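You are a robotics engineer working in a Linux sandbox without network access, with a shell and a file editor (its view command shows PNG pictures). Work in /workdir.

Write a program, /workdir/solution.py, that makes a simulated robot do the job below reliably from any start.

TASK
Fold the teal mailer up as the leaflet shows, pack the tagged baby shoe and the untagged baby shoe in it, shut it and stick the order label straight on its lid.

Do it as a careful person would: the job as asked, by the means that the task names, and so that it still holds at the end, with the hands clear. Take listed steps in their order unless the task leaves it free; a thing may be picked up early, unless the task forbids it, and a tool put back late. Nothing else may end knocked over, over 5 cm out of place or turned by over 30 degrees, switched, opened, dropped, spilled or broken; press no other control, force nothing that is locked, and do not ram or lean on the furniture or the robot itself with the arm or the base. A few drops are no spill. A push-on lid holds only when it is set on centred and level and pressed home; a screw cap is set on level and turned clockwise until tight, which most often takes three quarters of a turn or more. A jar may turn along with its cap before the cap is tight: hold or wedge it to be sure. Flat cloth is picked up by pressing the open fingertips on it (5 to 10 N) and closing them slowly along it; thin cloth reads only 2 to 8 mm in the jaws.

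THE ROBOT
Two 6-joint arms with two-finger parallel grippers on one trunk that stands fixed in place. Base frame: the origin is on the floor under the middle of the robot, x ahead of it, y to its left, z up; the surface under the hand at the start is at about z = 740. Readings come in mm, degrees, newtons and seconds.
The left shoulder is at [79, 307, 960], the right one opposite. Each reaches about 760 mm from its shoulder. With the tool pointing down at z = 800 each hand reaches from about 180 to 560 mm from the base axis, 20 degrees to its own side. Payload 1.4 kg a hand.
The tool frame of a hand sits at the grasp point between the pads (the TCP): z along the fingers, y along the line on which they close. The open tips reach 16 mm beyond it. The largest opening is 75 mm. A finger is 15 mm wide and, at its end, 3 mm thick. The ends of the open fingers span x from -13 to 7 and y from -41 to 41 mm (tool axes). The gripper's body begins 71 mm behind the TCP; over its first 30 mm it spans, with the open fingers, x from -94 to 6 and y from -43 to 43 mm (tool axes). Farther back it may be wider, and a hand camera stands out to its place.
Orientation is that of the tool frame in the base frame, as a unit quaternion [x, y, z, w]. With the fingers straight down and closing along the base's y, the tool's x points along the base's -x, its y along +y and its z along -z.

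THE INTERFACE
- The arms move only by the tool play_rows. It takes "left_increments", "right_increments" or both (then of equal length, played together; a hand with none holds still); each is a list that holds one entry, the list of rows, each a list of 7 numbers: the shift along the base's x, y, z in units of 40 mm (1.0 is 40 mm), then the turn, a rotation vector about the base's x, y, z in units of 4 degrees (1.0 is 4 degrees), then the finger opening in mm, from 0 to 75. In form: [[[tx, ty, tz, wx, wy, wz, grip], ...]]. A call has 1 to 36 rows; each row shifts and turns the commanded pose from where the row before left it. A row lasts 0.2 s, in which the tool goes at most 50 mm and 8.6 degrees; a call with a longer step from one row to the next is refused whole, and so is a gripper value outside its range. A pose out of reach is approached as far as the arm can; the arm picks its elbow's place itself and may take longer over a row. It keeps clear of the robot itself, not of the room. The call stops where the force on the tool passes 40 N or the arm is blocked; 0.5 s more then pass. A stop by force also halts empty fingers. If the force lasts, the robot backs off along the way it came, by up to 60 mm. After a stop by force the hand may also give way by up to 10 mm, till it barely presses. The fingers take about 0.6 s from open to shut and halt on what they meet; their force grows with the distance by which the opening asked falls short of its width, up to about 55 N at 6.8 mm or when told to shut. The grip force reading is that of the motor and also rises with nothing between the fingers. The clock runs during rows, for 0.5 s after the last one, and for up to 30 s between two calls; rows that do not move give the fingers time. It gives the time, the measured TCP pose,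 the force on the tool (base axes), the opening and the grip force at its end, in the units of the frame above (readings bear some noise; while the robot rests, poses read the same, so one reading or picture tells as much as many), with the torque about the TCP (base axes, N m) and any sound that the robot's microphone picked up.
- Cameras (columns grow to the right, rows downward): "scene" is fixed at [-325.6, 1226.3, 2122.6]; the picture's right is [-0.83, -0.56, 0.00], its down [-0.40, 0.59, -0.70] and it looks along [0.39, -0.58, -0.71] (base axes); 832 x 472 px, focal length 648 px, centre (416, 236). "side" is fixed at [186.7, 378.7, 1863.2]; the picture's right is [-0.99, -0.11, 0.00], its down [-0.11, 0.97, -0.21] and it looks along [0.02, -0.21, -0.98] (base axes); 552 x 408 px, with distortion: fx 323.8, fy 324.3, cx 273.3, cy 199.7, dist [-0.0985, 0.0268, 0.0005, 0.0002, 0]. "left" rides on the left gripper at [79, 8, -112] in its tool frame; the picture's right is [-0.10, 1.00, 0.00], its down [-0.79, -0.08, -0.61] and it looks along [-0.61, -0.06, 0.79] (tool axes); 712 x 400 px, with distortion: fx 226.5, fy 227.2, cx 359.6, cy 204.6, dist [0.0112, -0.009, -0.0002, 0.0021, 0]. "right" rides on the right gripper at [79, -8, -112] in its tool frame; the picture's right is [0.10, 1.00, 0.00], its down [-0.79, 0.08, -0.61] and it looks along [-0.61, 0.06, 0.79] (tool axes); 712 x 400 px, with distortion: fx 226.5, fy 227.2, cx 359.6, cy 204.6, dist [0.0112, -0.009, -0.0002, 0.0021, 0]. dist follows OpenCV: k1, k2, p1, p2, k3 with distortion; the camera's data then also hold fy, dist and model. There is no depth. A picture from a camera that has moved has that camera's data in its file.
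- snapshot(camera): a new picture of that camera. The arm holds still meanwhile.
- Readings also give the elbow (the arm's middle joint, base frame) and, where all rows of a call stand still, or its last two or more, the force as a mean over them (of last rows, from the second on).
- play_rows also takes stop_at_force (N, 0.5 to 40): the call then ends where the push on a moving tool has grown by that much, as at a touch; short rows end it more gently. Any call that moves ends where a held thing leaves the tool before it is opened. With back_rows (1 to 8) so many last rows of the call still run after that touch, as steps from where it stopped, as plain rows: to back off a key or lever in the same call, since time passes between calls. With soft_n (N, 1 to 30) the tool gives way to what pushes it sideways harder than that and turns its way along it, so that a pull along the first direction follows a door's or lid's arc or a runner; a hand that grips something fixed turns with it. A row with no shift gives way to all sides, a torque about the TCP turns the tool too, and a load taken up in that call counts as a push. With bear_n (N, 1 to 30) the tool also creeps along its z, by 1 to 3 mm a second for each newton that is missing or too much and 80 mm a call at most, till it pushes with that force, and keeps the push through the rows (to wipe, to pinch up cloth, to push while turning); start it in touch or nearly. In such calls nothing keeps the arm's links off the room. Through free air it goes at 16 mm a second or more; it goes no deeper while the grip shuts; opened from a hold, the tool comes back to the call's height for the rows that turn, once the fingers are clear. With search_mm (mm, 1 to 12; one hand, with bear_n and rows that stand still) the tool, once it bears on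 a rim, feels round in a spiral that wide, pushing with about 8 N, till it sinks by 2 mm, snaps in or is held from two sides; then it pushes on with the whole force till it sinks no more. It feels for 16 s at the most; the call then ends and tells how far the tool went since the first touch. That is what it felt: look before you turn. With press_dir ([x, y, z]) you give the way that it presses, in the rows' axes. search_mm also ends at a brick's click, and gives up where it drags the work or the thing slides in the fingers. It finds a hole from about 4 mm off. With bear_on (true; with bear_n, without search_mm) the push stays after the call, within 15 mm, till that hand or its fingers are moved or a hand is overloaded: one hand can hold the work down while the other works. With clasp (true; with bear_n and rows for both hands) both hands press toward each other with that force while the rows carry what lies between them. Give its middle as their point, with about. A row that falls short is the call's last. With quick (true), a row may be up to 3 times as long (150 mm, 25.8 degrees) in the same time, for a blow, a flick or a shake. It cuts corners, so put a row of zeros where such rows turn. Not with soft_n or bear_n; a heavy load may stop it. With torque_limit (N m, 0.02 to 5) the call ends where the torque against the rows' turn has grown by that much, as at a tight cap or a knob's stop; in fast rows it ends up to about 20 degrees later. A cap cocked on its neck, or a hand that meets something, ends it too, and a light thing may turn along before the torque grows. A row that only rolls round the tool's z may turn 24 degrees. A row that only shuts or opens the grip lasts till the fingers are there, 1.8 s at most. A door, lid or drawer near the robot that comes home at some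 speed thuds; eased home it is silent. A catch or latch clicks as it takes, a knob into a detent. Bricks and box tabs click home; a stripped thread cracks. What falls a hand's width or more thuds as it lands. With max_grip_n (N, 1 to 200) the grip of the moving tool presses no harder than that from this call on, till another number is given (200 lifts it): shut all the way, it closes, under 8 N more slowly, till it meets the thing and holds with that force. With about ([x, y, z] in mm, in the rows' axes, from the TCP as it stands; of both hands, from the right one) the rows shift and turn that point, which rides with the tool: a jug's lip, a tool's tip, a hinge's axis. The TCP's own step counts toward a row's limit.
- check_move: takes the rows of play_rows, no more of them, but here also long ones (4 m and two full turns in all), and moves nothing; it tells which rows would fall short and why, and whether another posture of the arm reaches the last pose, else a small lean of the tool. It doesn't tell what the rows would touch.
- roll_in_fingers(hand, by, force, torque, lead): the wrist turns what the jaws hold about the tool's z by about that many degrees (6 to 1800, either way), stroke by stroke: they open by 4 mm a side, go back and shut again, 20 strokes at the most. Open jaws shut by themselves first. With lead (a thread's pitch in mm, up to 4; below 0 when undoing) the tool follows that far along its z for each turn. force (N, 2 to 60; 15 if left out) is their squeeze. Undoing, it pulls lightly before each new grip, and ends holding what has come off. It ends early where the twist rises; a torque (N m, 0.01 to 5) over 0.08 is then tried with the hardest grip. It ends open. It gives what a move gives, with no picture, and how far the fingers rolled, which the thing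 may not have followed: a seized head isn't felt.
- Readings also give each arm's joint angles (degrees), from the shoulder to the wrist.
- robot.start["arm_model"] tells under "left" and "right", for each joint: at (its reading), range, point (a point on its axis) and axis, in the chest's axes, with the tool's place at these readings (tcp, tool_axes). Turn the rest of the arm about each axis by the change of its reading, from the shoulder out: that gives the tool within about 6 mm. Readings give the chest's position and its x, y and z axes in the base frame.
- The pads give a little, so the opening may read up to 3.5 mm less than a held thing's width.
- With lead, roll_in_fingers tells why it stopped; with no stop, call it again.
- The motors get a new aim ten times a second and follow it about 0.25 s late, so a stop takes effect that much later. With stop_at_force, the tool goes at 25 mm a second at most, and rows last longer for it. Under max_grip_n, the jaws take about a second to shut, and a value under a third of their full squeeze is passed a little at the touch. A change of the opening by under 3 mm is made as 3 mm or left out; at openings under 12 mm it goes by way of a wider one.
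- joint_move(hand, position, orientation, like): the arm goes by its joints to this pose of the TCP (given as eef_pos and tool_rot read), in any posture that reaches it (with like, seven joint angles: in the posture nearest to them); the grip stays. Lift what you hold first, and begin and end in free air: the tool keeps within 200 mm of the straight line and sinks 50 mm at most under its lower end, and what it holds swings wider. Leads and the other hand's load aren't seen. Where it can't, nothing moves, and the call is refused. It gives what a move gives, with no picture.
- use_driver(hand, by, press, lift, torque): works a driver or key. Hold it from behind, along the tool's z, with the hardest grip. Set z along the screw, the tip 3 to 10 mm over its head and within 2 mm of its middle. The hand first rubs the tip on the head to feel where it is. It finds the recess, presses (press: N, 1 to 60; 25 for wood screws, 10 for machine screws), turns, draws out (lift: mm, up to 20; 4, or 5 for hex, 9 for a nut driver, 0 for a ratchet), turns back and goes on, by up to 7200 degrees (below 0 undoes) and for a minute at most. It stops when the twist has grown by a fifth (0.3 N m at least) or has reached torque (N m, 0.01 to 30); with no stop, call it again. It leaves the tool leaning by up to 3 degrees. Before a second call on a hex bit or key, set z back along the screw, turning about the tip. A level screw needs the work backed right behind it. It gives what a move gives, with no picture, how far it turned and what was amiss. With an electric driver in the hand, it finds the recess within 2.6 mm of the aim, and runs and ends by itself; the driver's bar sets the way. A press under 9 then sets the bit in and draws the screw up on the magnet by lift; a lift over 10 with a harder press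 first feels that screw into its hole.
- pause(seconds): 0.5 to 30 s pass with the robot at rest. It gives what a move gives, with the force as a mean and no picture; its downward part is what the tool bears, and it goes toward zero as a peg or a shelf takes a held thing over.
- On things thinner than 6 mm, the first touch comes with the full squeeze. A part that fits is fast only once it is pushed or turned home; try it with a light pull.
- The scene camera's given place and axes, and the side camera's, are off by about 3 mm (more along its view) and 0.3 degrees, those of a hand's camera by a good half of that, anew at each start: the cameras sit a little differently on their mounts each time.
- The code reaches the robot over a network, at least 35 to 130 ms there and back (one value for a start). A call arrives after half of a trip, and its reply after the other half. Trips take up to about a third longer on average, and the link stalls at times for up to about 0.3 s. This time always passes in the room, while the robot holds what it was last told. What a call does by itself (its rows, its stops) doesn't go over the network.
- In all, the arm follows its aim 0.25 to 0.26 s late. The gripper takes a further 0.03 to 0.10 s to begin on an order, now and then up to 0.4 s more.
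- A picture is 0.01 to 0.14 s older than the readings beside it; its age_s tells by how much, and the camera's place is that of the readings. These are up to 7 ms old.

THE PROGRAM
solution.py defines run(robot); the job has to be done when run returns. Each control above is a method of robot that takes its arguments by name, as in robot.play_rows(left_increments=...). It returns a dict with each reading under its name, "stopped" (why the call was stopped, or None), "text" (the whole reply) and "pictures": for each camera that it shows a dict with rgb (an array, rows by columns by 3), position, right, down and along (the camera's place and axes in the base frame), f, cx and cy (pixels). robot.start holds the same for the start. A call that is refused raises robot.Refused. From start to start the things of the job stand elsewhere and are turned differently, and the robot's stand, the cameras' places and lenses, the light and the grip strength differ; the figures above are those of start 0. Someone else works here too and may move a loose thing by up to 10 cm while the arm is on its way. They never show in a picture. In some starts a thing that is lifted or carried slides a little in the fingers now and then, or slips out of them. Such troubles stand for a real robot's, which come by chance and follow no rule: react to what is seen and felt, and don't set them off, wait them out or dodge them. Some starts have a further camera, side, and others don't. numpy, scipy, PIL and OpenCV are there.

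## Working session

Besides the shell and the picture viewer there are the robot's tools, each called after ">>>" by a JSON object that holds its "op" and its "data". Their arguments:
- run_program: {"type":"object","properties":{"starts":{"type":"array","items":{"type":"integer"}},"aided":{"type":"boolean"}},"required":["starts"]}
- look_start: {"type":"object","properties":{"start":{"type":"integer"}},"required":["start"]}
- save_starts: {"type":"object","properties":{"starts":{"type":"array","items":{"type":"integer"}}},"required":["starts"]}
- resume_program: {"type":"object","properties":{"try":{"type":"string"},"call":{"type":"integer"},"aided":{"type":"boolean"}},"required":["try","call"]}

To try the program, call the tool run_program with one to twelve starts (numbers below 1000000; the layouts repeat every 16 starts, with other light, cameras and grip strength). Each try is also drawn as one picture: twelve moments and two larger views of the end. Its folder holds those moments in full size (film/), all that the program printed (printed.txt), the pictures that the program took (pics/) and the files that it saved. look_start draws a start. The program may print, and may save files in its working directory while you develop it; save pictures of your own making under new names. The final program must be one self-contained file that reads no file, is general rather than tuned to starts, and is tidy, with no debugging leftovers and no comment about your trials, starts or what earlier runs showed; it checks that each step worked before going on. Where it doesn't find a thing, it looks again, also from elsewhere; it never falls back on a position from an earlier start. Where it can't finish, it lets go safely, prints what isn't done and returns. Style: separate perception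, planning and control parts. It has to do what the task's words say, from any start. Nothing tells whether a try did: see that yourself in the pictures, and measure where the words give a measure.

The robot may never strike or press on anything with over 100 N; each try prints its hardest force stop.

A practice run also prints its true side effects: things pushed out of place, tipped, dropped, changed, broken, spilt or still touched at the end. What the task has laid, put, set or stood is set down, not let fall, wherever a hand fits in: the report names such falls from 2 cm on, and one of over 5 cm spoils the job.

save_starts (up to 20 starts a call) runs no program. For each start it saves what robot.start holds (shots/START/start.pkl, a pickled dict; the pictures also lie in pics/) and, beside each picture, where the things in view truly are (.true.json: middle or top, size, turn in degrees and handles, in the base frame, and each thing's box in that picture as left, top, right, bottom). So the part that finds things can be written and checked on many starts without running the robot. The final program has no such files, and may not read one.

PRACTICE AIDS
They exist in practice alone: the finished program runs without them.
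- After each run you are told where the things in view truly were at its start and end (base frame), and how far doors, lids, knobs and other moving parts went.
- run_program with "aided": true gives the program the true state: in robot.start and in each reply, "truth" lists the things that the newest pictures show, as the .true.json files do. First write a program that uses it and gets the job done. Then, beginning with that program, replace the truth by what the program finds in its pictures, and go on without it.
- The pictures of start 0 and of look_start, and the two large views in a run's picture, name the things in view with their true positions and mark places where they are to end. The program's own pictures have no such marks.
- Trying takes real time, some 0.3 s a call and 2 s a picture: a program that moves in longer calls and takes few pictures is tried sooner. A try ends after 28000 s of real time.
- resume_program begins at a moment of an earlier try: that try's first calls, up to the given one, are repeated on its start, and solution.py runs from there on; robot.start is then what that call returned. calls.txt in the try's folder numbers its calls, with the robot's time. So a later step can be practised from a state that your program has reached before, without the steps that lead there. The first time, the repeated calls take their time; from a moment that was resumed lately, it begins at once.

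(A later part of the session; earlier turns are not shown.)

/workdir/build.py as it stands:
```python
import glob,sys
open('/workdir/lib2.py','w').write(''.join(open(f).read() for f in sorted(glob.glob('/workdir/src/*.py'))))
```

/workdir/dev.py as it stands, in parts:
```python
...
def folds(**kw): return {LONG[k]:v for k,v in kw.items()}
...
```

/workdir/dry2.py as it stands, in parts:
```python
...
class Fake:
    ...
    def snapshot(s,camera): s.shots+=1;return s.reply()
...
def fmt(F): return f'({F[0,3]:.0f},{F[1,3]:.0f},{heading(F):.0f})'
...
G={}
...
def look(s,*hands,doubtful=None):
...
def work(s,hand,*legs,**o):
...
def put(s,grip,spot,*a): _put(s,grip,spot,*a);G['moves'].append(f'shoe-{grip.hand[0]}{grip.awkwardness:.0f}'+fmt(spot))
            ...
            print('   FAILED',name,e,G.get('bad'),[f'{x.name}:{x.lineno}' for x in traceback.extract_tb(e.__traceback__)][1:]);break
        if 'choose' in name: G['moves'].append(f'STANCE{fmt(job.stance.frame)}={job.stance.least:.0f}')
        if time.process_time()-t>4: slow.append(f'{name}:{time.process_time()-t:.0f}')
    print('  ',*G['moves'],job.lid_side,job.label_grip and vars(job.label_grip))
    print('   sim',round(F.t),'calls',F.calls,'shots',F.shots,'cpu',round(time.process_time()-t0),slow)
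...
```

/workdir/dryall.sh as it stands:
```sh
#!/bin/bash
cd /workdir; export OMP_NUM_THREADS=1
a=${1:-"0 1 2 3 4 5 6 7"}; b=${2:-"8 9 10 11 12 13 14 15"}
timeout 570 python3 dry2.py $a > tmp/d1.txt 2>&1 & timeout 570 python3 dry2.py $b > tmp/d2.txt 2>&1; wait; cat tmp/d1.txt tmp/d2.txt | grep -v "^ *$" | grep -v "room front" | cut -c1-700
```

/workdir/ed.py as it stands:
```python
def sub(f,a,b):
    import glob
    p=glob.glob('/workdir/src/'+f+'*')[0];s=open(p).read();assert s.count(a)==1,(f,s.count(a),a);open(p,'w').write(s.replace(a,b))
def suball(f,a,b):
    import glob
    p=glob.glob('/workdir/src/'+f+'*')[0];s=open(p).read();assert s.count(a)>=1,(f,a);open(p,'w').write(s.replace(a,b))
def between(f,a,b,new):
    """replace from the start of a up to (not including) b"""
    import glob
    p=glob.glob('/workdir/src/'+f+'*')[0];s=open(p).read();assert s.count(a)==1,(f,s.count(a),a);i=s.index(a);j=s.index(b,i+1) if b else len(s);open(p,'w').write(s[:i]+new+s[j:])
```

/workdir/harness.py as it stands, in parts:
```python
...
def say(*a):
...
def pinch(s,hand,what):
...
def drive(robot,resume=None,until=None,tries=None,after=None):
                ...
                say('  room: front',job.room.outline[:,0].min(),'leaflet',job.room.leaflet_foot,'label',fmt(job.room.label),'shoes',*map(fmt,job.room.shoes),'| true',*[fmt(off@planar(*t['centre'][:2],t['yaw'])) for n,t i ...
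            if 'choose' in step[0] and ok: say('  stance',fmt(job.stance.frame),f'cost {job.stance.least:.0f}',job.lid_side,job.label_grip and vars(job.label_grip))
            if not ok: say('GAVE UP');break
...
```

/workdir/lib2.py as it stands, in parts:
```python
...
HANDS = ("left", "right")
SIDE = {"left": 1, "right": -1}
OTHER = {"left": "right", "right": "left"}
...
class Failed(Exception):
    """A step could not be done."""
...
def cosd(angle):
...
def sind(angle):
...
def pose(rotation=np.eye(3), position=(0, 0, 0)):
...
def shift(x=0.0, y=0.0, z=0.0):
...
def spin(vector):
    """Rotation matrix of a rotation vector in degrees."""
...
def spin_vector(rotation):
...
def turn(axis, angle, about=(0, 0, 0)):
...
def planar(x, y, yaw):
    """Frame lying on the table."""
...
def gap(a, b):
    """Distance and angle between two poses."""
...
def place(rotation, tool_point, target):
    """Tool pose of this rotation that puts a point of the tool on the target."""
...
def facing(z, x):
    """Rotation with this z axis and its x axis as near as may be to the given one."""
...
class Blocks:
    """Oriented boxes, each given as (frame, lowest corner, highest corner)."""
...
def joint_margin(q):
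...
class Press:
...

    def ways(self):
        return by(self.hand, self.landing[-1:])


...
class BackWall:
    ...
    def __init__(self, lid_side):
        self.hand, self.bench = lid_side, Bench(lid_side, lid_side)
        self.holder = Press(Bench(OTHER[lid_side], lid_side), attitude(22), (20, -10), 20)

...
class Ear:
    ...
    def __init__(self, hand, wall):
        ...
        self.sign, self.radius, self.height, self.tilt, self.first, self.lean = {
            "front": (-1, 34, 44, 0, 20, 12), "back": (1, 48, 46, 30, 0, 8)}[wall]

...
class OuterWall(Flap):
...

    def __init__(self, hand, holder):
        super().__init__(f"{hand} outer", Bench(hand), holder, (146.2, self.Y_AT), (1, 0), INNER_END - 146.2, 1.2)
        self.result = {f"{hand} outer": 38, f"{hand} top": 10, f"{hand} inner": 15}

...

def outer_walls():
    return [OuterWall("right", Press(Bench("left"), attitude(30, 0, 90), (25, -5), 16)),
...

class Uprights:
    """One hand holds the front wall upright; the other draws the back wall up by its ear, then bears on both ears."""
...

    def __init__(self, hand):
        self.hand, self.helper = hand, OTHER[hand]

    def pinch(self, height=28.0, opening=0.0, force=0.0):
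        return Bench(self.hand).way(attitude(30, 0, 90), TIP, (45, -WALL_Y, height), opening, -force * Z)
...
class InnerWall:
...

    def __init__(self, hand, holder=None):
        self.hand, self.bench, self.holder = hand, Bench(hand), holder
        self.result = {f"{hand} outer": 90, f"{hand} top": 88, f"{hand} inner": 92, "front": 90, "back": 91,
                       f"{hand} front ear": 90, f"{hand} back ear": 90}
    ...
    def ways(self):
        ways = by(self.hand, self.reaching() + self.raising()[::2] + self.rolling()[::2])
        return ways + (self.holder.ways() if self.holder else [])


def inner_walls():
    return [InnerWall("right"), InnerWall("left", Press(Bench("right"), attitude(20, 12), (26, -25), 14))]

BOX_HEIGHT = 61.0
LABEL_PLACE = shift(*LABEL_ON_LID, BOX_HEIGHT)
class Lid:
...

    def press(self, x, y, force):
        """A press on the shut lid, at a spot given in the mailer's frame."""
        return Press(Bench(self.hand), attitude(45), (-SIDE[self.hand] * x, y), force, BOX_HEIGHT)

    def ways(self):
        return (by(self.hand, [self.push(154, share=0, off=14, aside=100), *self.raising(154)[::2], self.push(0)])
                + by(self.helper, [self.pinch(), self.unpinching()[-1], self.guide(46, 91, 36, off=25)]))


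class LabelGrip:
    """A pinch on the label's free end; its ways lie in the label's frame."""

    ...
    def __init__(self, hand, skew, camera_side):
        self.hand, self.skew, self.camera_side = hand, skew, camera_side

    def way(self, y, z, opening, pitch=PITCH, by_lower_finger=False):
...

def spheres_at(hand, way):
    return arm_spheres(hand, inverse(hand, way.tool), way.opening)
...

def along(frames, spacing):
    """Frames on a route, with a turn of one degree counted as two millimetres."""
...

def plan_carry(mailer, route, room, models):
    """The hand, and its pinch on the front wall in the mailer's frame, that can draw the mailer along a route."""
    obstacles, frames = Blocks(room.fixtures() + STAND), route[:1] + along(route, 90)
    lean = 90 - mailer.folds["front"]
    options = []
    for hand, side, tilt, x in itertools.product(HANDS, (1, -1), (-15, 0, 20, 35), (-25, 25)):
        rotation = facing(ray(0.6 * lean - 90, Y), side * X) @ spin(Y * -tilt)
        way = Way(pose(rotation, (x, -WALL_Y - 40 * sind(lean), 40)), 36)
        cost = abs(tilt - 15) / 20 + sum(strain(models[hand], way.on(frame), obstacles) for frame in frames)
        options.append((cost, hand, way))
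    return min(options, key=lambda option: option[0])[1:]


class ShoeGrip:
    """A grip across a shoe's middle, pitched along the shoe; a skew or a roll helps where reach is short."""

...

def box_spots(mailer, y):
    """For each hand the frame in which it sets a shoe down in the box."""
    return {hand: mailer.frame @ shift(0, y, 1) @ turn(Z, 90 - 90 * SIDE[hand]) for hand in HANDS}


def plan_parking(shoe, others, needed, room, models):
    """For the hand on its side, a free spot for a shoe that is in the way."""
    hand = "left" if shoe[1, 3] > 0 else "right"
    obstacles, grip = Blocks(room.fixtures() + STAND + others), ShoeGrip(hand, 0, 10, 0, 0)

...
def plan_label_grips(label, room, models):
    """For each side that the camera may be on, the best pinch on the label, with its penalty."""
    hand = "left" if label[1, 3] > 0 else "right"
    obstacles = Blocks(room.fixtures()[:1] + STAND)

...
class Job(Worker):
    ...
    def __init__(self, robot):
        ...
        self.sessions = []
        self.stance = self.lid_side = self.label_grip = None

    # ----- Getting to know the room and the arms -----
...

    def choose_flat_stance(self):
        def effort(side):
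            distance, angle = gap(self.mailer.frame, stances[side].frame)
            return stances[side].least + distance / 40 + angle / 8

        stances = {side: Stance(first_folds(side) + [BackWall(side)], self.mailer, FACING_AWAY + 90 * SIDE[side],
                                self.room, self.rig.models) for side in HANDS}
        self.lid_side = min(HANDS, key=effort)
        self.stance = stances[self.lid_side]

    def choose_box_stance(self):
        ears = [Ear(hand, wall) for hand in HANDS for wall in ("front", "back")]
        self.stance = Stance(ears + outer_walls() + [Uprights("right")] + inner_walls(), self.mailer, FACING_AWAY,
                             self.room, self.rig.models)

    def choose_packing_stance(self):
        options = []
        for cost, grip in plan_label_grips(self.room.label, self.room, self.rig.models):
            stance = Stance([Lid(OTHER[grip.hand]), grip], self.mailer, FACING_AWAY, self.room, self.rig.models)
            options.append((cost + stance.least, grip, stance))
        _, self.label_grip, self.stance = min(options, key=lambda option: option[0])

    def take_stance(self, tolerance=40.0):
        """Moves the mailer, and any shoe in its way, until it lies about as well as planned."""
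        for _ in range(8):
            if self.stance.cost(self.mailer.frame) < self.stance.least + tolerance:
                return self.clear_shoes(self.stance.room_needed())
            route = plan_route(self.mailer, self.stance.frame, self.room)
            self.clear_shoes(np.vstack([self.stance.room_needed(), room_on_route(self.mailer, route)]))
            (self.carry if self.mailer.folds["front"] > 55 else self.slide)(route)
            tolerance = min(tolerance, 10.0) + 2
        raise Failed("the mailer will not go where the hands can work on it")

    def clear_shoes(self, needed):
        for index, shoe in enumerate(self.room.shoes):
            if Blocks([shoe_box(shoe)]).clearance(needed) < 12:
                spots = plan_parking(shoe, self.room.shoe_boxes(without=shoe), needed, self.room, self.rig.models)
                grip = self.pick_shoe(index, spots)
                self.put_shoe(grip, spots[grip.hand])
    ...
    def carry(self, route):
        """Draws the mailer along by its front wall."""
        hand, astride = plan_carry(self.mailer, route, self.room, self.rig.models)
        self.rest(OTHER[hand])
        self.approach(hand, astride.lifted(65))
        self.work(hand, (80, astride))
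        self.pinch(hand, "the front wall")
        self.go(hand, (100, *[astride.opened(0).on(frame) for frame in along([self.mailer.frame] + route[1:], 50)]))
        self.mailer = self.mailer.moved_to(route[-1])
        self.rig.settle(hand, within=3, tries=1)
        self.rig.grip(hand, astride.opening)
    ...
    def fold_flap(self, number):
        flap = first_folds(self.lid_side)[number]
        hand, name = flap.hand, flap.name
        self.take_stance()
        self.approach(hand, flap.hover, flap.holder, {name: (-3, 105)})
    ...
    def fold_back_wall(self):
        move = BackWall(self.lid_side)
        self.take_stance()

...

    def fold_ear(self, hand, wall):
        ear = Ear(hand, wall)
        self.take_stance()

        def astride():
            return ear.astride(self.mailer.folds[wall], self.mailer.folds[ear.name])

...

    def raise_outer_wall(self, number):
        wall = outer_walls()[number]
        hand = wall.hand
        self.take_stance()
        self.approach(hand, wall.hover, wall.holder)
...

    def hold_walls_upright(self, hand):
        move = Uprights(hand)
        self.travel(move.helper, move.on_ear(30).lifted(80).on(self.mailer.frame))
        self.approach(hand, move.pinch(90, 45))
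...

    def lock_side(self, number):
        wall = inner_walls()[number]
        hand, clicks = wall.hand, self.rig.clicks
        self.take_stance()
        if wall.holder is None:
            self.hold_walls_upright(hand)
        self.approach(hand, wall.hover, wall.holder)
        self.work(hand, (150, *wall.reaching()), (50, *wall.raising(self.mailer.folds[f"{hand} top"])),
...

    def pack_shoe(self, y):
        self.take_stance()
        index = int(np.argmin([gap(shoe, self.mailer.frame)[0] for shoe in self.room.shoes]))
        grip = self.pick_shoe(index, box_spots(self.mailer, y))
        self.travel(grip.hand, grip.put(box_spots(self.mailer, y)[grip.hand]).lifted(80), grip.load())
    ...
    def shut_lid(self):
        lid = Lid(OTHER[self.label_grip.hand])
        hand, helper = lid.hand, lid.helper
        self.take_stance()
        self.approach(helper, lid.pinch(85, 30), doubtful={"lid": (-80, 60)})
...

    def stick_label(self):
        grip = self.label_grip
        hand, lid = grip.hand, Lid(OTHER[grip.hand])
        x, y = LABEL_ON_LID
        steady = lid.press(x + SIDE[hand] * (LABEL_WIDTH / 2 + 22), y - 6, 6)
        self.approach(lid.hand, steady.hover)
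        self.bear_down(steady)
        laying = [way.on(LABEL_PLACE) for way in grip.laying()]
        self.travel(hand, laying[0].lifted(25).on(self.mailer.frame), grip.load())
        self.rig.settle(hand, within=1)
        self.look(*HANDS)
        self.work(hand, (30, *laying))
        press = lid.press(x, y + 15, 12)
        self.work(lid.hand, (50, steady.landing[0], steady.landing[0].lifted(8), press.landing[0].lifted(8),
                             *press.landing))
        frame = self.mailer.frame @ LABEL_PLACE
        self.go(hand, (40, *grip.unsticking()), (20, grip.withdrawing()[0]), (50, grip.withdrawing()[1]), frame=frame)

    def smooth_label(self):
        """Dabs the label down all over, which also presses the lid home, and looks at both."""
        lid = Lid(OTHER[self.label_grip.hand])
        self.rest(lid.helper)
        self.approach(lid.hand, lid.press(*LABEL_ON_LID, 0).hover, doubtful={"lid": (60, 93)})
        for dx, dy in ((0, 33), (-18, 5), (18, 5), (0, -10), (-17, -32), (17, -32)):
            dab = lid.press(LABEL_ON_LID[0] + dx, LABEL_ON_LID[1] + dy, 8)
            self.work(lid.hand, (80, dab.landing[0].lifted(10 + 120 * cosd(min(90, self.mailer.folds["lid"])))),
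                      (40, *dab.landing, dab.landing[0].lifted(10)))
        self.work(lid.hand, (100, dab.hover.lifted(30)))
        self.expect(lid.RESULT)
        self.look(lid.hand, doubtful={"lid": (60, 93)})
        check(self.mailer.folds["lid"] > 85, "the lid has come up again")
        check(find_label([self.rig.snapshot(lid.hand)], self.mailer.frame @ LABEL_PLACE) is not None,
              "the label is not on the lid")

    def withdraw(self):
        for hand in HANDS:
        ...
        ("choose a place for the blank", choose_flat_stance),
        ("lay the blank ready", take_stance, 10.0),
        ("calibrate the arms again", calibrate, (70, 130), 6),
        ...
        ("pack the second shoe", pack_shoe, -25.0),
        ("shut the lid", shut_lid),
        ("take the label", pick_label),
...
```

```bash
cd /workdir && cat > tmp/t7.py <<'E'
from st import *
rig,room=setup(7);M=rig.models;ob=Blocks(STAND)
cases=[(1,-8,(380,-40,-90)),(1,0,(400,20,-90)),(-1,0,(475,15,-73)),(-1,16,(430,-95,-87)),(-1,32,(385,-5,-78))]
x,y=LABEL_ON_LID
R=[]
for cam,skew,st in cases:
    g=LabelGrip('right',skew,cam);F=planar(*st)
    R.append([np.vstack([M['right'].spheres(M['right'].joints(w.on(F@LABEL_PLACE).tool),w.opening)[BELOW_ELBOW] for w in ws]) for ws in (g.laying(),g.laying()[-1:]+g.unsticking()+g.withdrawing())])
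res=[]
for inw,ah,yaw in itertools.product((45,55,65),(0,-10,-20,-30),(0,30,60,90,-30)):
    row=[];sr=[]
    for (cam,skew,st),r in zip(cases,R):
        F=planar(*st);gs=[]
        for (px,py),rr in zip(((x-52,y-6),(x,y+15)),r):
            w=Press(Bench('left'),attitude(inw,ah,yaw),(-px,py),6,BOX_HEIGHT).landing[-1].on(F)
            sp=M['left'].spheres(M['left'].joints(w.tool),0);gs.append(clearance(sp,rr));sr.append(strain(M['left'],w,Blocks(STAND)))
        row.append(gs)
    row=np.array(row);res.append((row.min(),inw,ah,yaw,row.round().tolist(),np.round(sr[1::2]).tolist()))
for r in sorted(res,reverse=True)[:28]: print(r)
E
cd tmp && python3 t7.py
```

```text
(np.float64(25.511062577420365), 65, -30, 90, [[43.0, 28.0], [47.0, 28.0], [50.0, 27.0], [51.0, 26.0], [53.0, 26.0]], [0.0, 0.0, 0.0, 0.0, 0.0])
(np.float64(24.659606901782514), 55, -20, 60, [[44.0, 26.0], [47.0, 27.0], [49.0, 25.0], [51.0, 25.0], [52.0, 25.0]], [0.0, 0.0, 0.0, 1.0, 0.0])
(np.float64(24.123350211658973), 65, -30, 60, [[45.0, 27.0], [48.0, 24.0], [51.0, 27.0], [52.0, 25.0], [54.0, 25.0]], [0.0, 0.0, 0.0, 7.0, 0.0])
(np.float64(23.82068993372025), 55, -20, 30, [[43.0, 25.0], [47.0, 27.0], [51.0, 25.0], [52.0, 24.0], [54.0, 24.0]], [0.0, 0.0, 0.0, 5.0, 0.0])
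(np.float64(23.49563795117072), 65, -20, 30, [[43.0, 23.0], [47.0, 27.0], [51.0, 26.0], [52.0, 24.0], [54.0, 24.0]], [0.0, 0.0, 0.0, 0.0, 0.0])
(np.float64(23.263629149696214), 55, -30, 90, [[42.0, 28.0], [46.0, 23.0], [49.0, 27.0], [50.0, 25.0], [52.0, 25.0]], [0.0, 0.0, 0.0, 200.0, 0.0])
(np.float64(22.227061001402475), 65, -30, 30, [[44.0, 27.0], [48.0, 22.0], [52.0, 26.0], [53.0, 25.0], [55.0, 24.0]], [0.0, 1.0, 0.0, 151.0, 0.0])
(np.float64(21.494298872841885), 45, -20, 60, [[39.0, 26.0], [46.0, 26.0], [48.0, 25.0], [50.0, 21.0], [51.0, 24.0]], [0.0, 0.0, 0.0, 200.0, 0.0])
(np.float64(18.2063795964296), 65, -20, 60, [[44.0, 18.0], [48.0, 27.0], [50.0, 26.0], [52.0, 25.0], [53.0, 25.0]], [0.0, 0.0, 0.0, 0.0, 0.0])
(np.float64(18.172170114773706), 45, -20, 90, [[29.0, 18.0], [33.0, 22.0], [40.0, 26.0], [42.0, 25.0], [43.0, 24.0]], [0.0, 0.0, 0.0, 9.0, 0.0])
(np.float64(15.567213779498722), 65, -30, 0, [[43.0, 16.0], [47.0, 23.0], [51.0, 26.0], [52.0, 25.0], [54.0, 25.0]], [0.0, 2.0, 0.0, 40.0, 0.0])
(np.float64(14.696369051101229), 55, -30, 60, [[44.0, 27.0], [47.0, 15.0], [50.0, 26.0], [51.0, 15.0], [53.0, 25.0]], [0.0, 0.0, 0.0, 200.0, 0.0])
(np.float64(14.478692343879196), 55, -30, -30, [[43.0, 14.0], [47.0, 16.0], [50.0, 26.0], [52.0, 19.0], [53.0, 24.0]], [0.0, 0.0, 0.0, 200.0, 0.0])
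(np.float64(13.392967973062213), 55, -20, 90, [[35.0, 13.0], [40.0, 23.0], [48.0, 26.0], [50.0, 25.0], [51.0, 24.0]], [0.0, 0.0, 0.0, 0.0, 0.0])
(np.float64(11.490668936946896), 65, -30, -30, [[44.0, 11.0], [48.0, 21.0], [51.0, 26.0], [52.0, 25.0], [54.0, 25.0]], [12.0, 12.0, 10.0, 11.0, 16.0])
(np.float64(11.290015950582873), 55, -30, 30, [[43.0, 24.0], [47.0, 15.0], [51.0, 26.0], [52.0, 11.0], [54.0, 24.0]], [0.0, 6.0, 3.0, 200.0, 0.0])
(np.float64(10.451394079890534), 55, -10, 30, [[39.0, 10.0], [47.0, 22.0], [50.0, 24.0], [51.0, 24.0], [53.0, 23.0]], [0.0, 0.0, 0.0, 0.0, 0.0])
(np.float64(10.346729851128728), 45, -10, 60, [[27.0, 10.0], [40.0, 14.0], [46.0, 23.0], [47.0, 24.0], [49.0, 24.0]], [0.0, 0.0, 0.0, 0.0, 0.0])
(np.float64(9.452971578539136), 45, -30, -30, [[40.0, 23.0], [46.0, 19.0], [49.0, 26.0], [51.0, 9.0], [52.0, 24.0]], [0.0, 4.0, 6.0, 200.0, 0.0])
(np.float64(8.682370248191532), 65, -10, 30, [[43.0, 9.0], [47.0, 25.0], [51.0, 24.0], [52.0, 24.0], [54.0, 24.0]], [0.0, 0.0, 0.0, 0.0, 0.0])
(np.float64(8.270840606313428), 45, -30, 90, [[36.0, 22.0], [40.0, 8.0], [44.0, 27.0], [45.0, 11.0], [47.0, 25.0]], [0.0, 0.0, 6.0, 200.0, 0.0])
(np.float64(8.134845778676052), 65, -20, 0, [[43.0, 8.0], [47.0, 26.0], [51.0, 26.0], [52.0, 25.0], [54.0, 24.0]], [0.0, 0.0, 0.0, 0.0, 0.0])
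(np.float64(4.454474354569918), 45, -20, 30, [[42.0, 4.0], [46.0, 22.0], [50.0, 25.0], [51.0, 17.0], [53.0, 24.0]], [0.0, 0.0, 0.0, 200.0, 0.0])
(np.float64(3.8515075206656064), 65, -20, 90, [[40.0, 4.0], [46.0, 24.0], [49.0, 26.0], [51.0, 25.0], [52.0, 25.0]], [0.0, 0.0, 0.0, 0.0, 0.0])
(np.float64(2.162534833177091), 65, -10, 0, [[43.0, 2.0], [47.0, 20.0], [50.0, 25.0], [51.0, 24.0], [53.0, 24.0]], [0.0, 0.0, 0.0, 0.0, 0.0])
(np.float64(2.089667051339447), 45, -30, 60, [[43.0, 9.0], [46.0, 2.0], [49.0, 24.0], [50.0, 13.0], [52.0, 25.0]], [6.0, 13.0, 200.0, 200.0, 0.0])
(np.float64(1.8693087214664246), 55, -30, 0, [[43.0, 2.0], [47.0, 16.0], [50.0, 26.0], [52.0, 11.0], [53.0, 24.0]], [0.0, 5.0, 2.0, 200.0, 0.0])
(np.float64(1.4442667827859665), 45, -10, 30, [[31.0, 1.0], [41.0, 19.0], [50.0, 23.0], [51.0, 24.0], [53.0, 23.0]], [0.0, 0.0, 0.0, 0.0, 0.0])
```

```bash
cd /workdir && python3 - <<'E'
from ed import *
sub('d_recipes','"back": (1, 48, 46, 30, 0, 8)','"back": (1, 48, 46, 10, 0, 8)')
# outer/inner walls by hand
sub('d_recipes','''    def __init__(self, hand, holder):
        super().__init__(f"{hand} outer", Bench(hand), holder,''','''    def __init__(self, hand):
        holder = {"right": Press(Bench("left"), attitude(30, 0, 90), (25, -5), 16),
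                  "left": Press(Bench("right"), attitude(15), (25, -30), 16)}[hand]
        super().__init__(f"{hand} outer", Bench(hand), holder,''')
between('d_recipes','def outer_walls():','class Uprights:','')
sub('d_recipes','''    def __init__(self, hand, holder=None):
        self.hand, self.bench, self.holder = hand, Bench(hand), holder
''','''    def __init__(self, hand, first):
        self.name, self.hand, self.bench = f"{hand} inner", hand, Bench(hand)
        self.uprights = Uprights(hand) if first else None
        self.holder = None if first else Press(Bench(OTHER[hand]), attitude(20, 12), (26, -25), 14)
''')
sub('d_recipes','''        ways = by(self.hand, self.reaching() + self.raising()[::2] + self.rolling()[::2])
        return ways + (self.holder.ways() if self.holder else [])
''','''        ways = by(self.hand, self.reaching() + self.raising()[::2] + self.rolling()[::2])
        return ways + (self.uprights or self.holder).ways()
''')
between('d_recipes','def inner_walls():','BOX_HEIGHT =','''EARS = [Ear(hand, wall) for hand in ("right", "left") for wall in ("front", "back")]
OUTER_WALLS = [OuterWall("right"), OuterWall("left")]
INNER_WALLS = [InnerWall("right", first=True), InnerWall("left", first=False)]

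''')
between('d_recipes','''    def press(self, x, y, force):''','''    def ways(self):
        return (by(self.hand, [self.push(154''','')
sub('d_recipes','''    def __init__(self, hand):
        self.hand, self.helper = hand, OTHER[hand]

    @staticmethod''','''    def __init__(self, hand):
        self.name, self.hand, self.helper = "lid", hand, OTHER[hand]

    @staticmethod''')
sub('d_recipes','''        self.hand, self.skew, self.camera_side = hand, skew, camera_side
''','''        self.hand, self.helper, self.skew, self.camera_side = hand, OTHER[hand], skew, camera_side
''')
sub('d_recipes','''    def ways(self):
        return by(self.hand, [way.on(LABEL_PLACE) for way in self.laying()[::4] + self.withdrawing()])''','''    def press(self, x, y, force):
        """The helper bears on a spot of the label's place on the lid; its way lies in the mailer's frame."""
        spot = (-SIDE[self.helper] * (LABEL_ON_LID[0] + x), LABEL_ON_LID[1] + y)
        return Press(Bench(self.helper), attitude(55, -20, 60), spot, force, BOX_HEIGHT)

    def steadying(self):
        return self.press(SIDE[self.hand] * (LABEL_WIDTH / 2 + 22), -6, 6)

    def ways(self):
        return (by(self.hand, [way.on(LABEL_PLACE) for way in self.laying()[::4] + self.withdrawing()])
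                + by(self.helper, [self.press(20, 35, 0).hover, self.press(20, -35, 0).hover, self.steadying().hover]))''')
sub('d_recipes','''        self.hand, self.bench = lid_side, Bench(lid_side, lid_side)
''','''        self.name, self.hand, self.bench = "back", lid_side, Bench(lid_side, lid_side)
''')
# routes
sub('d_routes','''def along(frames, spacing):''','''def plan_stances(moves, *setting):
    """For each move's name its stance: one for all if there is room for that, else several."""
    stance = Stance(moves, *setting)
    if stance.least < 30 or len(moves) == 1:
        return {move.name: stance for move in moves}
    return plan_stances(moves[:len(moves) // 2], *setting) | plan_stances(moves[len(moves) // 2:], *setting)


def along(frames, spacing):''')
between('d_routes','def plan_carry(','class ShoeGrip:','''def plan_carry(mailer, route, room, models):
    """A hand, its pinch on the front wall in the mailer's frame, and as much of a route as it can draw it along."""
    obstacles, frames = Blocks(room.fixtures() + STAND), route[:1] + along(route, 60)
    lean = 90 - mailer.folds["front"]
    options = []
    for hand, side, tilt, x in itertools.product(HANDS, (1, -1), (-15, 0, 20, 35), (-25, 25)):
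        rotation = facing(ray(0.6 * lean - 90, Y), side * X) @ spin(Y * -tilt)
        way = Way(pose(rotation, (x, -WALL_Y - 40 * sind(lean), 40)), 36)
        costs = np.cumsum([strain(models[hand], way.on(frame), obstacles) for frame in frames]) + abs(tilt - 15) / 20
        options += [(costs[last] + 40 * np.sqrt(len(frames) - 1 - last), hand, way, frames[1:last + 1])
                    for last in range(1, len(frames))]
    return min(options, key=lambda option: option[0])[1:]


''')
sub('d_routes','''def box_spots(mailer, y):
    """For each hand the frame in which it sets a shoe down in the box."""
    return {hand: mailer.frame @ shift(0, y, 1) @ turn(Z, 90 - 90 * SIDE[hand]) for hand in HANDS}
''','''def box_spots(frame, y):
    """For each hand the frame in which it sets a shoe down in the box."""
    return {hand: frame @ shift(0, y, 1) @ turn(Z, 90 - 90 * SIDE[hand]) for hand in HANDS}


class Packing:
    """The hands that have shoes on their side put them in the box."""

    ROWS = (23.0, -25.0)

    def __init__(self, shoes):
        self.name, self.hands = "shoes", {nearer_hand(shoe) for shoe in shoes}

    def ways(self):
        return [(hand, ShoeGrip(hand, 0, 25, 0, 0).put(box_spots(np.eye(4), y)[hand]).lifted(80))
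                for hand in sorted(self.hands) for y in self.ROWS]
''')
sub('d_routes','''    hand = "left" if shoe[1, 3] > 0 else "right"
''','''    hand = nearer_hand(shoe)
''')
sub('d_routes','''    hand = "left" if label[1, 3] > 0 else "right"
''','''    hand = nearer_hand(label)
''')
sub('d_routes','''def spheres_at(hand, way):''','''def nearer_hand(frame):
    return "left" if frame[1, 3] > 0 else "right"


def spheres_at(hand, way):''')
# job
sub('f_job','''        self.stance = self.lid_side = self.label_grip = None
''','''        self.stances = {}
        self.stance = self.lid_side = self.lid = self.label_grip = None
''')
between('f_job','    def choose_flat_stance(self):','    def clear_shoes(','''    def choose_flat_stance(self):
        def effort(side):
            distance, angle = gap(self.mailer.frame, stances[side].frame)
            return stances[side].least + distance / 40 + angle / 8

        stances = {side: Stance(first_folds(side) + [BackWall(side)], self.mailer, FACING_AWAY + 90 * SIDE[side],
                                self.room, self.rig.models) for side in HANDS}
        self.lid_side = min(HANDS, key=effort)
        self.stances["blank"] = stances[self.lid_side]

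    def choose_box_stances(self):
        self.stances |= plan_stances(EARS + OUTER_WALLS + INNER_WALLS + [Packing(self.room.shoes)], self.mailer,
                                     FACING_AWAY, self.room, self.rig.models)

    def choose_closing_stance(self):
        options = []
        for cost, grip in plan_label_grips(self.room.label, self.room, self.rig.models):
            for lid in Lid(grip.helper), Lid(grip.hand):
                if not options or cost < min(option[0] for option in options) - 10:
                    stance = Stance([lid, grip], self.mailer, FACING_AWAY, self.room, self.rig.models)
                    options.append((cost + stance.least, grip, lid, stance))
        _, self.label_grip, self.lid, self.stances["lid"] = min(options, key=lambda option: option[0])

    def take_stance(self, name):
        """Moves the mailer, and any shoe in its way, until it lies about as well as planned for a move."""
        stance = self.stances[name]
        tolerance = 40.0 if stance is self.stance else 10.0
        for _ in range(8):
            if stance.cost(self.mailer.frame) < stance.least + tolerance:
                self.stance = stance
                return self.clear_shoes(stance.room_needed())
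            route = plan_route(self.mailer, stance.frame, self.room)
            self.clear_shoes(np.vstack([stance.room_needed(), room_on_route(self.mailer, route)]))
            (self.carry if self.mailer.folds["front"] > 55 else self.slide)(route)
            tolerance = min(tolerance, 10.0) + 2
        raise Failed("the mailer will not go where the hands can work on it")

''')
sub('f_job','''        hand, astride = plan_carry(self.mailer, route, self.room, self.rig.models)
        self.rest(OTHER[hand])
        self.approach(hand, astride.lifted(65))
        self.work(hand, (80, astride))
        self.pinch(hand, "the front wall")
        self.go(hand, (100, *[astride.opened(0).on(frame) for frame in along([self.mailer.frame] + route[1:], 50)]))
        self.mailer = self.mailer.moved_to(route[-1])
''','''        hand, astride, frames = plan_carry(self.mailer, route, self.room, self.rig.models)
        self.rest(OTHER[hand])
        self.approach(hand, astride.lifted(65))
        self.work(hand, (80, astride))
        self.pinch(hand, "the front wall")
        self.go(hand, (100, *[astride.opened(0).on(frame) for frame in frames]))
        self.mailer = self.mailer.moved_to(frames[-1])
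''')
sub('f_job','''        hand, name = flap.hand, flap.name
        self.take_stance()''','''        hand, name = flap.hand, flap.name
        self.take_stance("blank")''')
sub('f_job','''        move = BackWall(self.lid_side)
        self.take_stance()''','''        move = BackWall(self.lid_side)
        self.take_stance("blank")''')
sub('d_recipes','''        self.name, self.hand, self.bench = "back", lid_side, Bench(lid_side, lid_side)
''','''        self.hand, self.bench = lid_side, Bench(lid_side, lid_side)
''')
sub('d_recipes','''        self.name, self.hand, self.helper = "lid", hand, OTHER[hand]''','''        self.hand, self.helper = hand, OTHER[hand]''')
sub('f_job','''    def fold_ear(self, hand, wall):
        ear = Ear(hand, wall)
        self.take_stance()

        def astride():
            return ear.astride(self.mailer.folds[wall],''','''    def fold_ear(self, ear):
        hand = ear.hand
        self.take_stance(ear.name)

        def astride():
            return ear.astride(self.mailer.folds[ear.wall],''')
sub('f_job','''    def raise_outer_wall(self, number):
        wall = outer_walls()[number]
        hand = wall.hand
        self.take_stance()''','''    def raise_outer_wall(self, wall):
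        hand = wall.hand
        self.take_stance(wall.name)''')
sub('f_job','''    def hold_walls_upright(self, hand):
        move = Uprights(hand)
''','''    def hold_walls_upright(self, move):
        hand = move.hand
''')
sub('f_job','''    def lock_side(self, number):
        wall = inner_walls()[number]
        hand, clicks = wall.hand, self.rig.clicks
        self.take_stance()
        if wall.holder is None:
            self.hold_walls_upright(hand)
''','''    def lock_side(self, wall):
        hand, clicks = wall.hand, self.rig.clicks
        self.take_stance(wall.name)
        if wall.uprights:
            self.hold_walls_upright(wall.uprights)
''')
sub('f_job','''    def pack_shoe(self, y):
        self.take_stance()''','''    def pack_shoe(self, y):
        self.take_stance("shoes")''')
suball('f_job','box_spots(self.mailer, y)','box_spots(self.mailer.frame, y)')
sub('f_job','''        lid = Lid(OTHER[self.label_grip.hand])
        hand, helper = lid.hand, lid.helper
        self.take_stance()''','''        lid = self.lid
        hand, helper = lid.hand, lid.helper
        self.take_stance("lid")''')
between('f_job','    def stick_label(self):','    def withdraw(self):','''    def stick_label(self):
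        grip = self.label_grip
        hand, steady, press = grip.hand, grip.steadying(), grip.press(0, 15, 12)
        self.approach(grip.helper, steady.hover)
        self.bear_down(steady)
        laying = [way.on(LABEL_PLACE) for way in grip.laying()]
        self.travel(hand, laying[0].lifted(25).on(self.mailer.frame), grip.load())
        self.rig.settle(hand, within=1)
        self.look(*HANDS)
        self.work(hand, (30, *laying))
        self.work(grip.helper, (50, steady.landing[0], steady.landing[0].lifted(8), press.landing[0].lifted(8),
                                *press.landing))
        frame = self.mailer.frame @ LABEL_PLACE
        self.go(hand, (40, *grip.unsticking()), (20, grip.withdrawing()[0]), (50, grip.withdrawing()[1]), frame=frame)

    def smooth_label(self):
        """Dabs the label down all over, which also presses the lid home, and looks at both."""
        grip, hand = self.label_grip, self.label_grip.helper
        self.rest(grip.hand)
        self.approach(hand, grip.press(0, 0, 0).hover, doubtful={"lid": (60, 93)})
        for spot in ((0, 33), (-18, 5), (18, 5), (0, -10), (-17, -32), (17, -32)):
            dab = grip.press(*spot, 8)
            self.work(hand, (80, dab.landing[0].lifted(10 + 120 * cosd(min(90, self.mailer.folds["lid"])))),
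                      (40, *dab.landing, dab.landing[0].lifted(10)))
        self.work(hand, (100, dab.hover.lifted(30)))
        self.expect(Lid.RESULT)
        self.look(hand, doubtful={"lid": (60, 93)})
        check(self.mailer.folds["lid"] > 85, "the lid has come up again")
        check(find_label([self.rig.snapshot(hand)], self.mailer.frame @ LABEL_PLACE) is not None,
              "the label is not on the lid")

''')
between('f_job','''        ("lay the blank ready"''','''        ("shut the lid"''','''        ("lay the blank ready", take_stance, "blank"),
        ("calibrate the arms again", calibrate, (70, 130), 6),
        ("fold the front wall", fold_flap, 0),
        ("fold the first lid wing", fold_flap, 1),
        ("fold the second lid wing", fold_flap, 2),
        ("fold the tuck flap", fold_flap, 3),
        ("fold the back wall", fold_back_wall),
        ("choose places for the box", choose_box_stances),
        ("turn the mailer", take_stance, EARS[0].name),
        ("fold the right front ear", fold_ear, EARS[0]),
        ("fold the right back ear", fold_ear, EARS[1]),
        ("fold the left front ear", fold_ear, EARS[2]),
        ("fold the left back ear", fold_ear, EARS[3]),
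        ("raise the right outer wall", raise_outer_wall, OUTER_WALLS[0]),
        ("raise the left outer wall", raise_outer_wall, OUTER_WALLS[1]),
        ("lock the right side", lock_side, INNER_WALLS[0]),
        ("lock the left side", lock_side, INNER_WALLS[1]),
        ("pack the first shoe", pack_shoe, Packing.ROWS[0]),
        ("pack the second shoe", pack_shoe, Packing.ROWS[1]),
        ("choose a place for shutting", choose_closing_stance),
        ("set the box ready", take_stance, "lid"),
''')
E
python3 - <<'E'
s=open('/workdir/dry2.py').read()
s=s.replace("G['moves'].append(f'STANCE{fmt(job.stance.frame)}={job.stance.least:.0f}')","new=[v for v in job.stances.values() if id(v) not in seen and not seen.add(id(v))];G['moves']+=[f'STANCE{fmt(v.frame)}={v.least:.0f}' for v in new]").replace("slow=[]\n","slow=[];seen=set()\n").replace("job.label_grip and vars(job.label_grip))","job.label_grip and (job.lid.hand,job.label_grip.skew,job.label_grip.camera_side))").replace("-4.5)","-7.5)")
open('/workdir/dry2.py','w').write(s)
s=open('/workdir/harness.py').read()
s=s.replace("say('  stance',fmt(job.stance.frame),f'cost {job.stance.least:.0f}',job.lid_side,job.label_grip and vars(job.label_grip))","say('  stances',*{f'{fmt(v.frame)}={v.least:.0f}':0 for v in job.stances.values()},job.lid_side,job.label_grip and (job.lid.hand,job.label_grip.skew,job.label_grip.camera_side))")
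open('/workdir/harness.py','w').write(s)
E
python3 build.py; time ./dryall.sh
```

```text
LAYOUT 0
   STANCE(380,30,0)=0 shoe-l5(260,500,60) slide(380,31,-0) STANCE(345,85,-83)=4 STANCE(420,75,-90)=0 STANCE(410,80,-90)=0 carry(345,85,-83) carry(420,75,-90) shoe-l6(443,75,-90) shoe-l0(395,75,-90) STANCE(395,0,-90)=0 left ('right', 0, 1)
   sim 716 calls 255 shots 96 cpu 17 []
   take the label:pick_label2525 trunkr=-35; take the label:pick_label2534 trunkr=-37; take the label:pick_label2536 trunkr=-32; take the label:pick_label2537 trunkr=-39; stick the label on:stick_label2552 trunkr=7
LAYOUT 1
   STANCE(470,120,158)=14 slide(469,121,158) STANCE(380,0,-90)=0 carry(393,17,-106) carry(380,0,-90) shoe-l2(403,0,-90) shoe-l0(355,-0,-90) STANCE(390,0,-90)=0 right ('left', -8, 1)
   sim 693 calls 250 shots 95 cpu 16 []
   fold the back wall:fold_back_wall2362 hh=-10
LAYOUT 2
   STANCE(380,0,0)=0 shoe-l0(460,420,0) shoe-l0(300,500,60) slide(347,4,-45) slide(379,1,-1) STANCE(380,30,-88)=0 carry(380,30,-88) shoe-l2(403,31,-88) shoe-l0(355,29,-88) STANCE(390,0,-90)=0 left ('left', -8, 1)
   sim 732 calls 263 shots 99 cpu 16 []
LAYOUT 3
   STANCE(405,15,176)=0 shoe-l0(500,300,0) slide(418,-15,-135) slide(406,15,177) STANCE(410,-5,-92)=0 carry(410,-5,-92) shoe-l6(433,-6,-92) shoe-l0(385,-4,-92) STANCE(475,15,-73)=9 carry(475,15,-73) right ('left', 0, -1)
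   sim 721 calls 264 shots 100 cpu 16 []
LAYOUT 4
   STANCE(380,0,0)=0 slide(380,-1,0) STANCE(380,0,-90)=0 carry(380,0,-90) shoe-l2(403,-0,-90) shoe-l0(355,0,-90) STANCE(385,-5,-78)=4 carry(385,-5,-78) left ('left', 32, -1)
   sim 676 calls 240 shots 95 cpu 14 []
LAYOUT 5
   STANCE(415,115,166)=5 slide(448,181,-164) slide(416,116,167) STANCE(380,0,-90)=0 carry(401,69,-111) carry(380,0,-90) shoe-l2(403,0,-90) shoe-l2(355,-0,-90) STANCE(395,0,-90)=0 carry(395,0,-90) right ('left', 0, 1)
   sim 710 calls 260 shots 101 cpu 15 []
LAYOUT 6
   STANCE(380,35,-180)=0 shoe-l0(420,300,0) slide(381,35,-180) STANCE(380,0,-90)=0 carry(380,0,-90) shoe-l2(403,0,-90) shoe-l3(355,-0,-90) STANCE(395,0,-90)=0 carry(395,0,-90) right ('left', 0, 1)
   sim 713 calls 259 shots 96 cpu 15 []
LAYOUT 7
   STANCE(380,65,-180)=0 shoe-l0(420,380,0) slide(375,119,-170) slide(380,67,180) STANCE(380,0,-90)=0 carry(380,0,-90) shoe-l2(403,0,-90) shoe-l0(355,-0,-90) STANCE(395,0,-90)=0 carry(395,0,-90) right ('left', 0, 1)
   sim 715 calls 257 shots 100 cpu 16 []
LAYOUT 8
   STANCE(440,0,8)=2 shoe-l16(540,460,0) shoe-l0(420,460,60) slide(461,17,-26) slide(440,1,8) STANCE(415,25,-90)=19 carry(415,25,-90) shoe-l2(438,25,-90) shoe-l2(390,25,-90) STANCE(420,30,-90)=2 left ('left', 0, 1)
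   sim 726 calls 264 shots 99 cpu 17 []
LAYOUT 9
   STANCE(380,10,0)=0 slide(299,105,-75) slide(339,59,-38) slide(380,11,-0) STANCE(375,65,-87)=10 carry(375,65,-87) shoe-l2(398,66,-87) shoe-l0(350,64,-87) STANCE(375,-40,-90)=193 carry(375,-40,-90) left ('right', 32, -1)
   sim 706 calls 249 shots 103 cpu 17 []
   take the label:pick_label2525 trunkr=-4; take the label:pick_label2534 trunkr=-6; take the label:pick_label2536 trunkr=-6; take the label:pick_label2537 trunkr=1; stick the label on:stick_label2555 trunkr=-11; stick the label on:stick_label2555 fixr=-11; stick the label on:stick_label2559 trunkr=-12; stick the label on:stick_label2559 fixr=-12
LAYOUT 10
   STANCE(370,60,0)=0 shoe-l0(380,500,0) shoe-l0(260,580,0) slide(316,120,-45) slide(369,61,-1) STANCE(340,75,-83)=3 STANCE(380,175,-90)=0 STANCE(345,155,-90)=0 carry(340,75,-83) carry(380,175,-90) carry(345,155,-90) shoe-l2(368,155,-90) shoe-l0(320,155,-90) STANCE(395,45,-88)=0 carry(395,45,-88) left ('left', 0, 1)
   sim 764 calls 277 shots 105 cpu 18 []
LAYOUT 11
   STANCE(435,-15,9)=2 shoe-l2(540,420,0) shoe-l0(380,420,60) slide(429,-9,-24) slide(435,-15,8) STANCE(380,0,-90)=0 carry(380,0,-90) shoe-l2(403,0,-90) shoe-l0(355,-0,-90) STANCE(400,-10,-75)=6 carry(400,-10,-75) left ('left', 16, -1)
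   sim 729 calls 265 shots 101 cpu 17 []
LAYOUT 12
   STANCE(380,0,0)=0 shoe-l16(380,580,60) slide(429,221,-81) slide(405,112,-41) slide(380,1,-0) STANCE(360,15,-92)=8 carry(360,15,-92) shoe-l2(383,14,-92) shoe-l3(335,16,-92) STANCE(395,0,-90)=0 carry(395,0,-90) left ('left', 0, 1)
   sim 734 calls 265 shots 104 cpu 17 []
LAYOUT 13
   STANCE(380,75,0)=0 shoe-l2(420,620,0) shoe-l0(500,540,0) slide(319,278,-176) slide(333,228,-133) slide(348,178,-89) slide(364,128,-45) slide(379,76,-1) STANCE(395,140,-81)=2 STANCE(320,110,-88)=0 STANCE(380,190,-90)=0 STANCE(345,165,-92)=0 carry(395,140,-81) carry(320,110,-88) carry(380,190,-90) carry(345,165,-92) shoe-l2(368,164,-92) shoe-l0(320,166,-92) STANCE(395,45,-92)=0 carry(395,45,-92) left ('left', 24, 1)
   sim 823 calls 299 shots 121 cpu 24 []
LAYOUT 14
   STANCE(390,15,-180)=0 shoe-l5(580,300,60) slide(328,32,-106) slide(359,25,-143) slide(390,17,180) STANCE(380,-25,-92)=0 carry(380,-25,-92) shoe-l6(403,-26,-92) shoe-l0(355,-24,-92) STANCE(380,0,-90)=0 right ('left', -24, 1)
   sim 718 calls 258 shots 102 cpu 17 []
LAYOUT 15
   STANCE(435,-15,9)=2 shoe-l0(540,460,60) slide(397,-34,-64) slide(417,-25,-28) slide(435,-15,8) STANCE(380,0,-90)=0 carry(380,0,-90) shoe-l2(403,-0,-90) shoe-l2(355,0,-90) STANCE(475,15,-73)=9 carry(475,15,-73) left ('left', 0, -1)
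   sim 729 calls 267 shots 104 cpu 18 []
real	2m29.804s
user	4m29.654s
sys	0m0.541s
```

```bash
cd /workdir && cat > solution.py <<'E'
import sys,pickle
sys.path.insert(0,'/workdir')
from lib2 import *
def run(robot):
    rig=Rig(robot);a=rig['right'];out=[];lines=[]
    def row(A,B): return [*map(float,(B[:3,3]-A[:3,3])/40),*map(float,spin_vector(B[:3,:3]@A[:3,:3].T)/4),24.]
    for n,(x,y,yaw) in {0:(259,-203,-98),9:(281,-271,-53),4:(294,-413,-64)}.items():
        lab=shift(x,y,815)@turn(Z,yaw)
        for pitch,skew,cam in itertools.product((35,45,55),(-48,-32,-16,0,16,32,48),(1,-1)):
            g=LabelGrip('right',skew,cam);T=g.way(-34,2,24,pitch).on(lab).tool;q=inverse('right',T)
            if joint_margin(q)<2: continue
            mid=place(DOWN,TIP,(380,-300,930));mid2=shift(120,0,60)@T
            P=[a.command,mid,mid2,T]
            r=robot.check_move(right_increments=[[row(A,B) for A,B in zip(P,P[1:])]])
            c=Blocks(STAND).clearance(arm_spheres('right',q,24)[BELOW_ELBOW])
            out.append((n,pitch,skew,cam,q,r['text']));lines.append(f'{n} p{pitch} s{skew} c{cam} mg{joint_margin(q):.0f} clr{c:.0f} '+r['text'].replace('\n',' | ')[:330])
    pickle.dump(out,open('body.pkl','wb'));open('log.txt','w').write('\n'.join(lines)+'\n')
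E
```

```text
(no output)
```

>>> {"op": "run_program", "data": {"starts": [0]}}

```text
start 0: the program ran to its end; ended at 4 s after 40 calls; force stops 0; side effects: none; picture: runs/075_start0/film.png
truly, at the start (base frame, mm): teal mailer middle [402.0, 170.0, 741.0], turned -19.0 degrees; tagged baby shoe middle [294.0, 445.0, 761.0], turned -178.0 degrees; teal mailer inside top [403.0, 174.0, 742.0], turned -19.0 degrees; untagged baby shoe middle [370.0, 556.0, 761.0], turned -126.0 degrees; order label middle [259.0, -203.0, 815.0], turned -98.0 degrees; teal mailer left front ear middle [268.0, 121.0, 741.0], turned to -0.0 degrees (shut 90.0, open 0.0); teal mailer left lid wing middle [367.0, 376.0, 741.0], turned to 0.0 degrees (shut 90.0, open 0.0); teal mailer front wall middle [373.0, 84.0, 741.0], turned to 0.0 degrees (shut 90.0, open 0.0); teal mailer left back ear middle [326.0, 291.0, 741.0], turned to 0.0 degrees (shut 90.0, open 0.0); teal mailer left outer wall middle [293.0, 207.0, 741.0], turned to 0.0 degrees (shut 90.0, open 0.0); teal mailer left wall top middle [264.0, 217.0, 741.0], turned to 0.0 degrees (shut 90.0, open 0.0); teal mailer left inner wall middle [234.0, 227.0, 741.0], turned to 0.0 degrees (shut 90.0, open 0.0); teal mailer lid middle [461.0, 341.0, 741.0], turned to 0.0 degrees (shut 90.0, open 0.0); teal mailer right front ear middle [478.0, 50.0, 741.0], turned to -0.0 degrees (shut 90.0, open 0.0); teal mailer tuck flap middle [489.0, 423.0, 741.0], turned to -0.0 degrees (shut 90.0, open 0.0); teal mailer back wall middle [432.0, 256.0, 741.0], turned to -0.0 degrees (shut 90.0, open 0.0)
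truly, at the end (base frame, mm): teal mailer middle [402.0, 170.0, 741.0], turned -19.0 degrees; tagged baby shoe middle [294.0, 445.0, 761.0], turned -178.0 degrees; teal mailer inside top [403.0, 174.0, 742.0], turned -19.0 degrees; untagged baby shoe middle [370.0, 556.0, 761.0], turned -126.0 degrees; order label middle [259.0, -203.0, 815.0], turned -98.0 degrees; teal mailer left front ear middle [268.0, 121.0, 741.0], turned to -0.0 degrees (shut 90.0, open 0.0); teal mailer left lid wing middle [367.0, 376.0, 741.0], turned to 0.0 degrees (shut 90.0, open 0.0); teal mailer front wall middle [373.0, 84.0, 741.0], turned to 0.0 degrees (shut 90.0, open 0.0); teal mailer left back ear middle [326.0, 291.0, 741.0], turned to 0.0 degrees (shut 90.0, open 0.0); teal mailer left outer wall middle [293.0, 207.0, 741.0], turned to 0.0 degrees (shut 90.0, open 0.0); teal mailer left wall top middle [264.0, 217.0, 741.0], turned to 0.0 degrees (shut 90.0, open 0.0); teal mailer left inner wall middle [234.0, 227.0, 741.0], turned to 0.0 degrees (shut 90.0, open 0.0); teal mailer lid middle [461.0, 341.0, 741.0], turned to 0.0 degrees (shut 90.0, open 0.0); teal mailer right front ear middle [478.0, 50.0, 741.0], turned to -0.0 degrees (shut 90.0, open 0.0); teal mailer tuck flap middle [489.0, 423.0, 741.0], turned to -0.0 degrees (shut 90.0, open 0.0); teal mailer back wall middle [432.0, 256.0, 741.0], turned to -0.0 degrees (shut 90.0, open 0.0)
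truly, parts that move: teal mailer left front ear turns from 90 (shut) to 0 (open) degrees: -0 at the start, -0 to -0 on the way, -0 at the end; teal mailer left lid wing turns from 90 (shut) to 0 (open) degrees: 0 at the start, 0 to 0 on the way, 0 at the end; teal mailer front wall turns from 90 (shut) to 0 (open) degrees: 0 at the start, 0 to 0 on the way, 0 at the end; teal mailer left back ear turns from 90 (shut) to 0 (open) degrees: 0 at the start, 0 to 0 on the way, 0 at the end; teal mailer left outer wall turns from 90 (shut) to 0 (open) degrees: 0 at the start, 0 to 0 on the way, 0 at the end; teal mailer left wall top turns from 90 (shut) to 0 (open) degrees: 0 at the start, 0 to 0 on the way, 0 at the end; teal mailer left inner wall turns from 90 (shut) to 0 (open) degrees: 0 at the start, 0 to 0 on the way, 0 at the end; teal mailer lid turns from 90 (shut) to 0 (open) degrees: 0 at the start, 0 to 0 on the way, 0 at the end
```

```bash
cd /workdir && d=$(ls -d runs/* | tail -1); head -3 $d/log.txt; sed -e 's/The rows would be played as given.*/OK/' $d/log.txt | cut -c1-150 | awk 'NR%3==0' | head -30
```

```text
0 p35 s-48 c1 mg14 clr-22 right hand would fall short: row 3 (row 3: the arm would meet the robot's body; short by 14.0 mm and 0.0 degrees; no clear posture reaches the last pose from here; it does with the tool turned by [3.0, 14.0, -26.0] degrees about the base axes)
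0 p35 s-32 c1 mg32 clr-44 right hand would fall short: row 3 (row 3: the arm would meet the robot's body; short by 33.0 mm and 0.0 degrees; no clear posture reaches the last pose from here)
0 p35 s-16 c1 mg33 clr-48 right hand would fall short: row 3 (row 3: the arm would meet the robot's body; short by 39.0 mm and 0.0 degrees; no clear posture reaches the last pose from here)
0 p35 s-16 c1 mg33 clr-48 right hand would fall short: row 3 (row 3: the arm would meet the robot's body; short by 39.0 mm and 0.0 degrees; no clear p
0 p45 s-32 c1 mg35 clr-27 right hand would fall short: row 3 (row 3: the arm would meet the robot's body; short by 28.0 mm and 0.0 degrees; no clear p
0 p55 s-48 c1 mg19 clr5 right hand would fall short: row 3 (row 3: the arm would meet the robot's body; short by 15.0 mm and 0.0 degrees; no clear pos
0 p55 s0 c1 mg18 clr-28 right hand would fall short: row 3 (row 3: the arm would meet the robot's body; short by 36.0 mm and 0.0 degrees; no clear pos
9 p35 s16 c-1 mg28 clr-11 every row is in reach
9 p45 s0 c-1 mg12 clr-3 every row is in reach
9 p45 s48 c-1 mg20 clr26 every row is in reach
9 p55 s16 c-1 mg30 clr28 every row is in reach
4 p35 s-16 c-1 mg17 clr-39 right hand would fall short: row 3 (row 3: the arm would meet the robot's body; short by 10.0 mm and 0.0 degrees; no clear 
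4 p35 s32 c-1 mg14 clr26 every row is in reach
4 p45 s16 c-1 mg39 clr10 every row is in reach
4 p55 s-16 c-1 mg19 clr-12 every row is in reach
4 p55 s32 c-1 mg21 clr44 every row is in reach
```

```bash
cd /workdir && d=$(ls -d runs/* | tail -1); sed -E -e 's/every row is in reach/OK/; s/right hand would fall short: .*short by ([0-9.]+) mm.*/short \1/' $d/log.txt | paste - - - | column -t -s$'\t'
```

```text
bash: column: command not found
```

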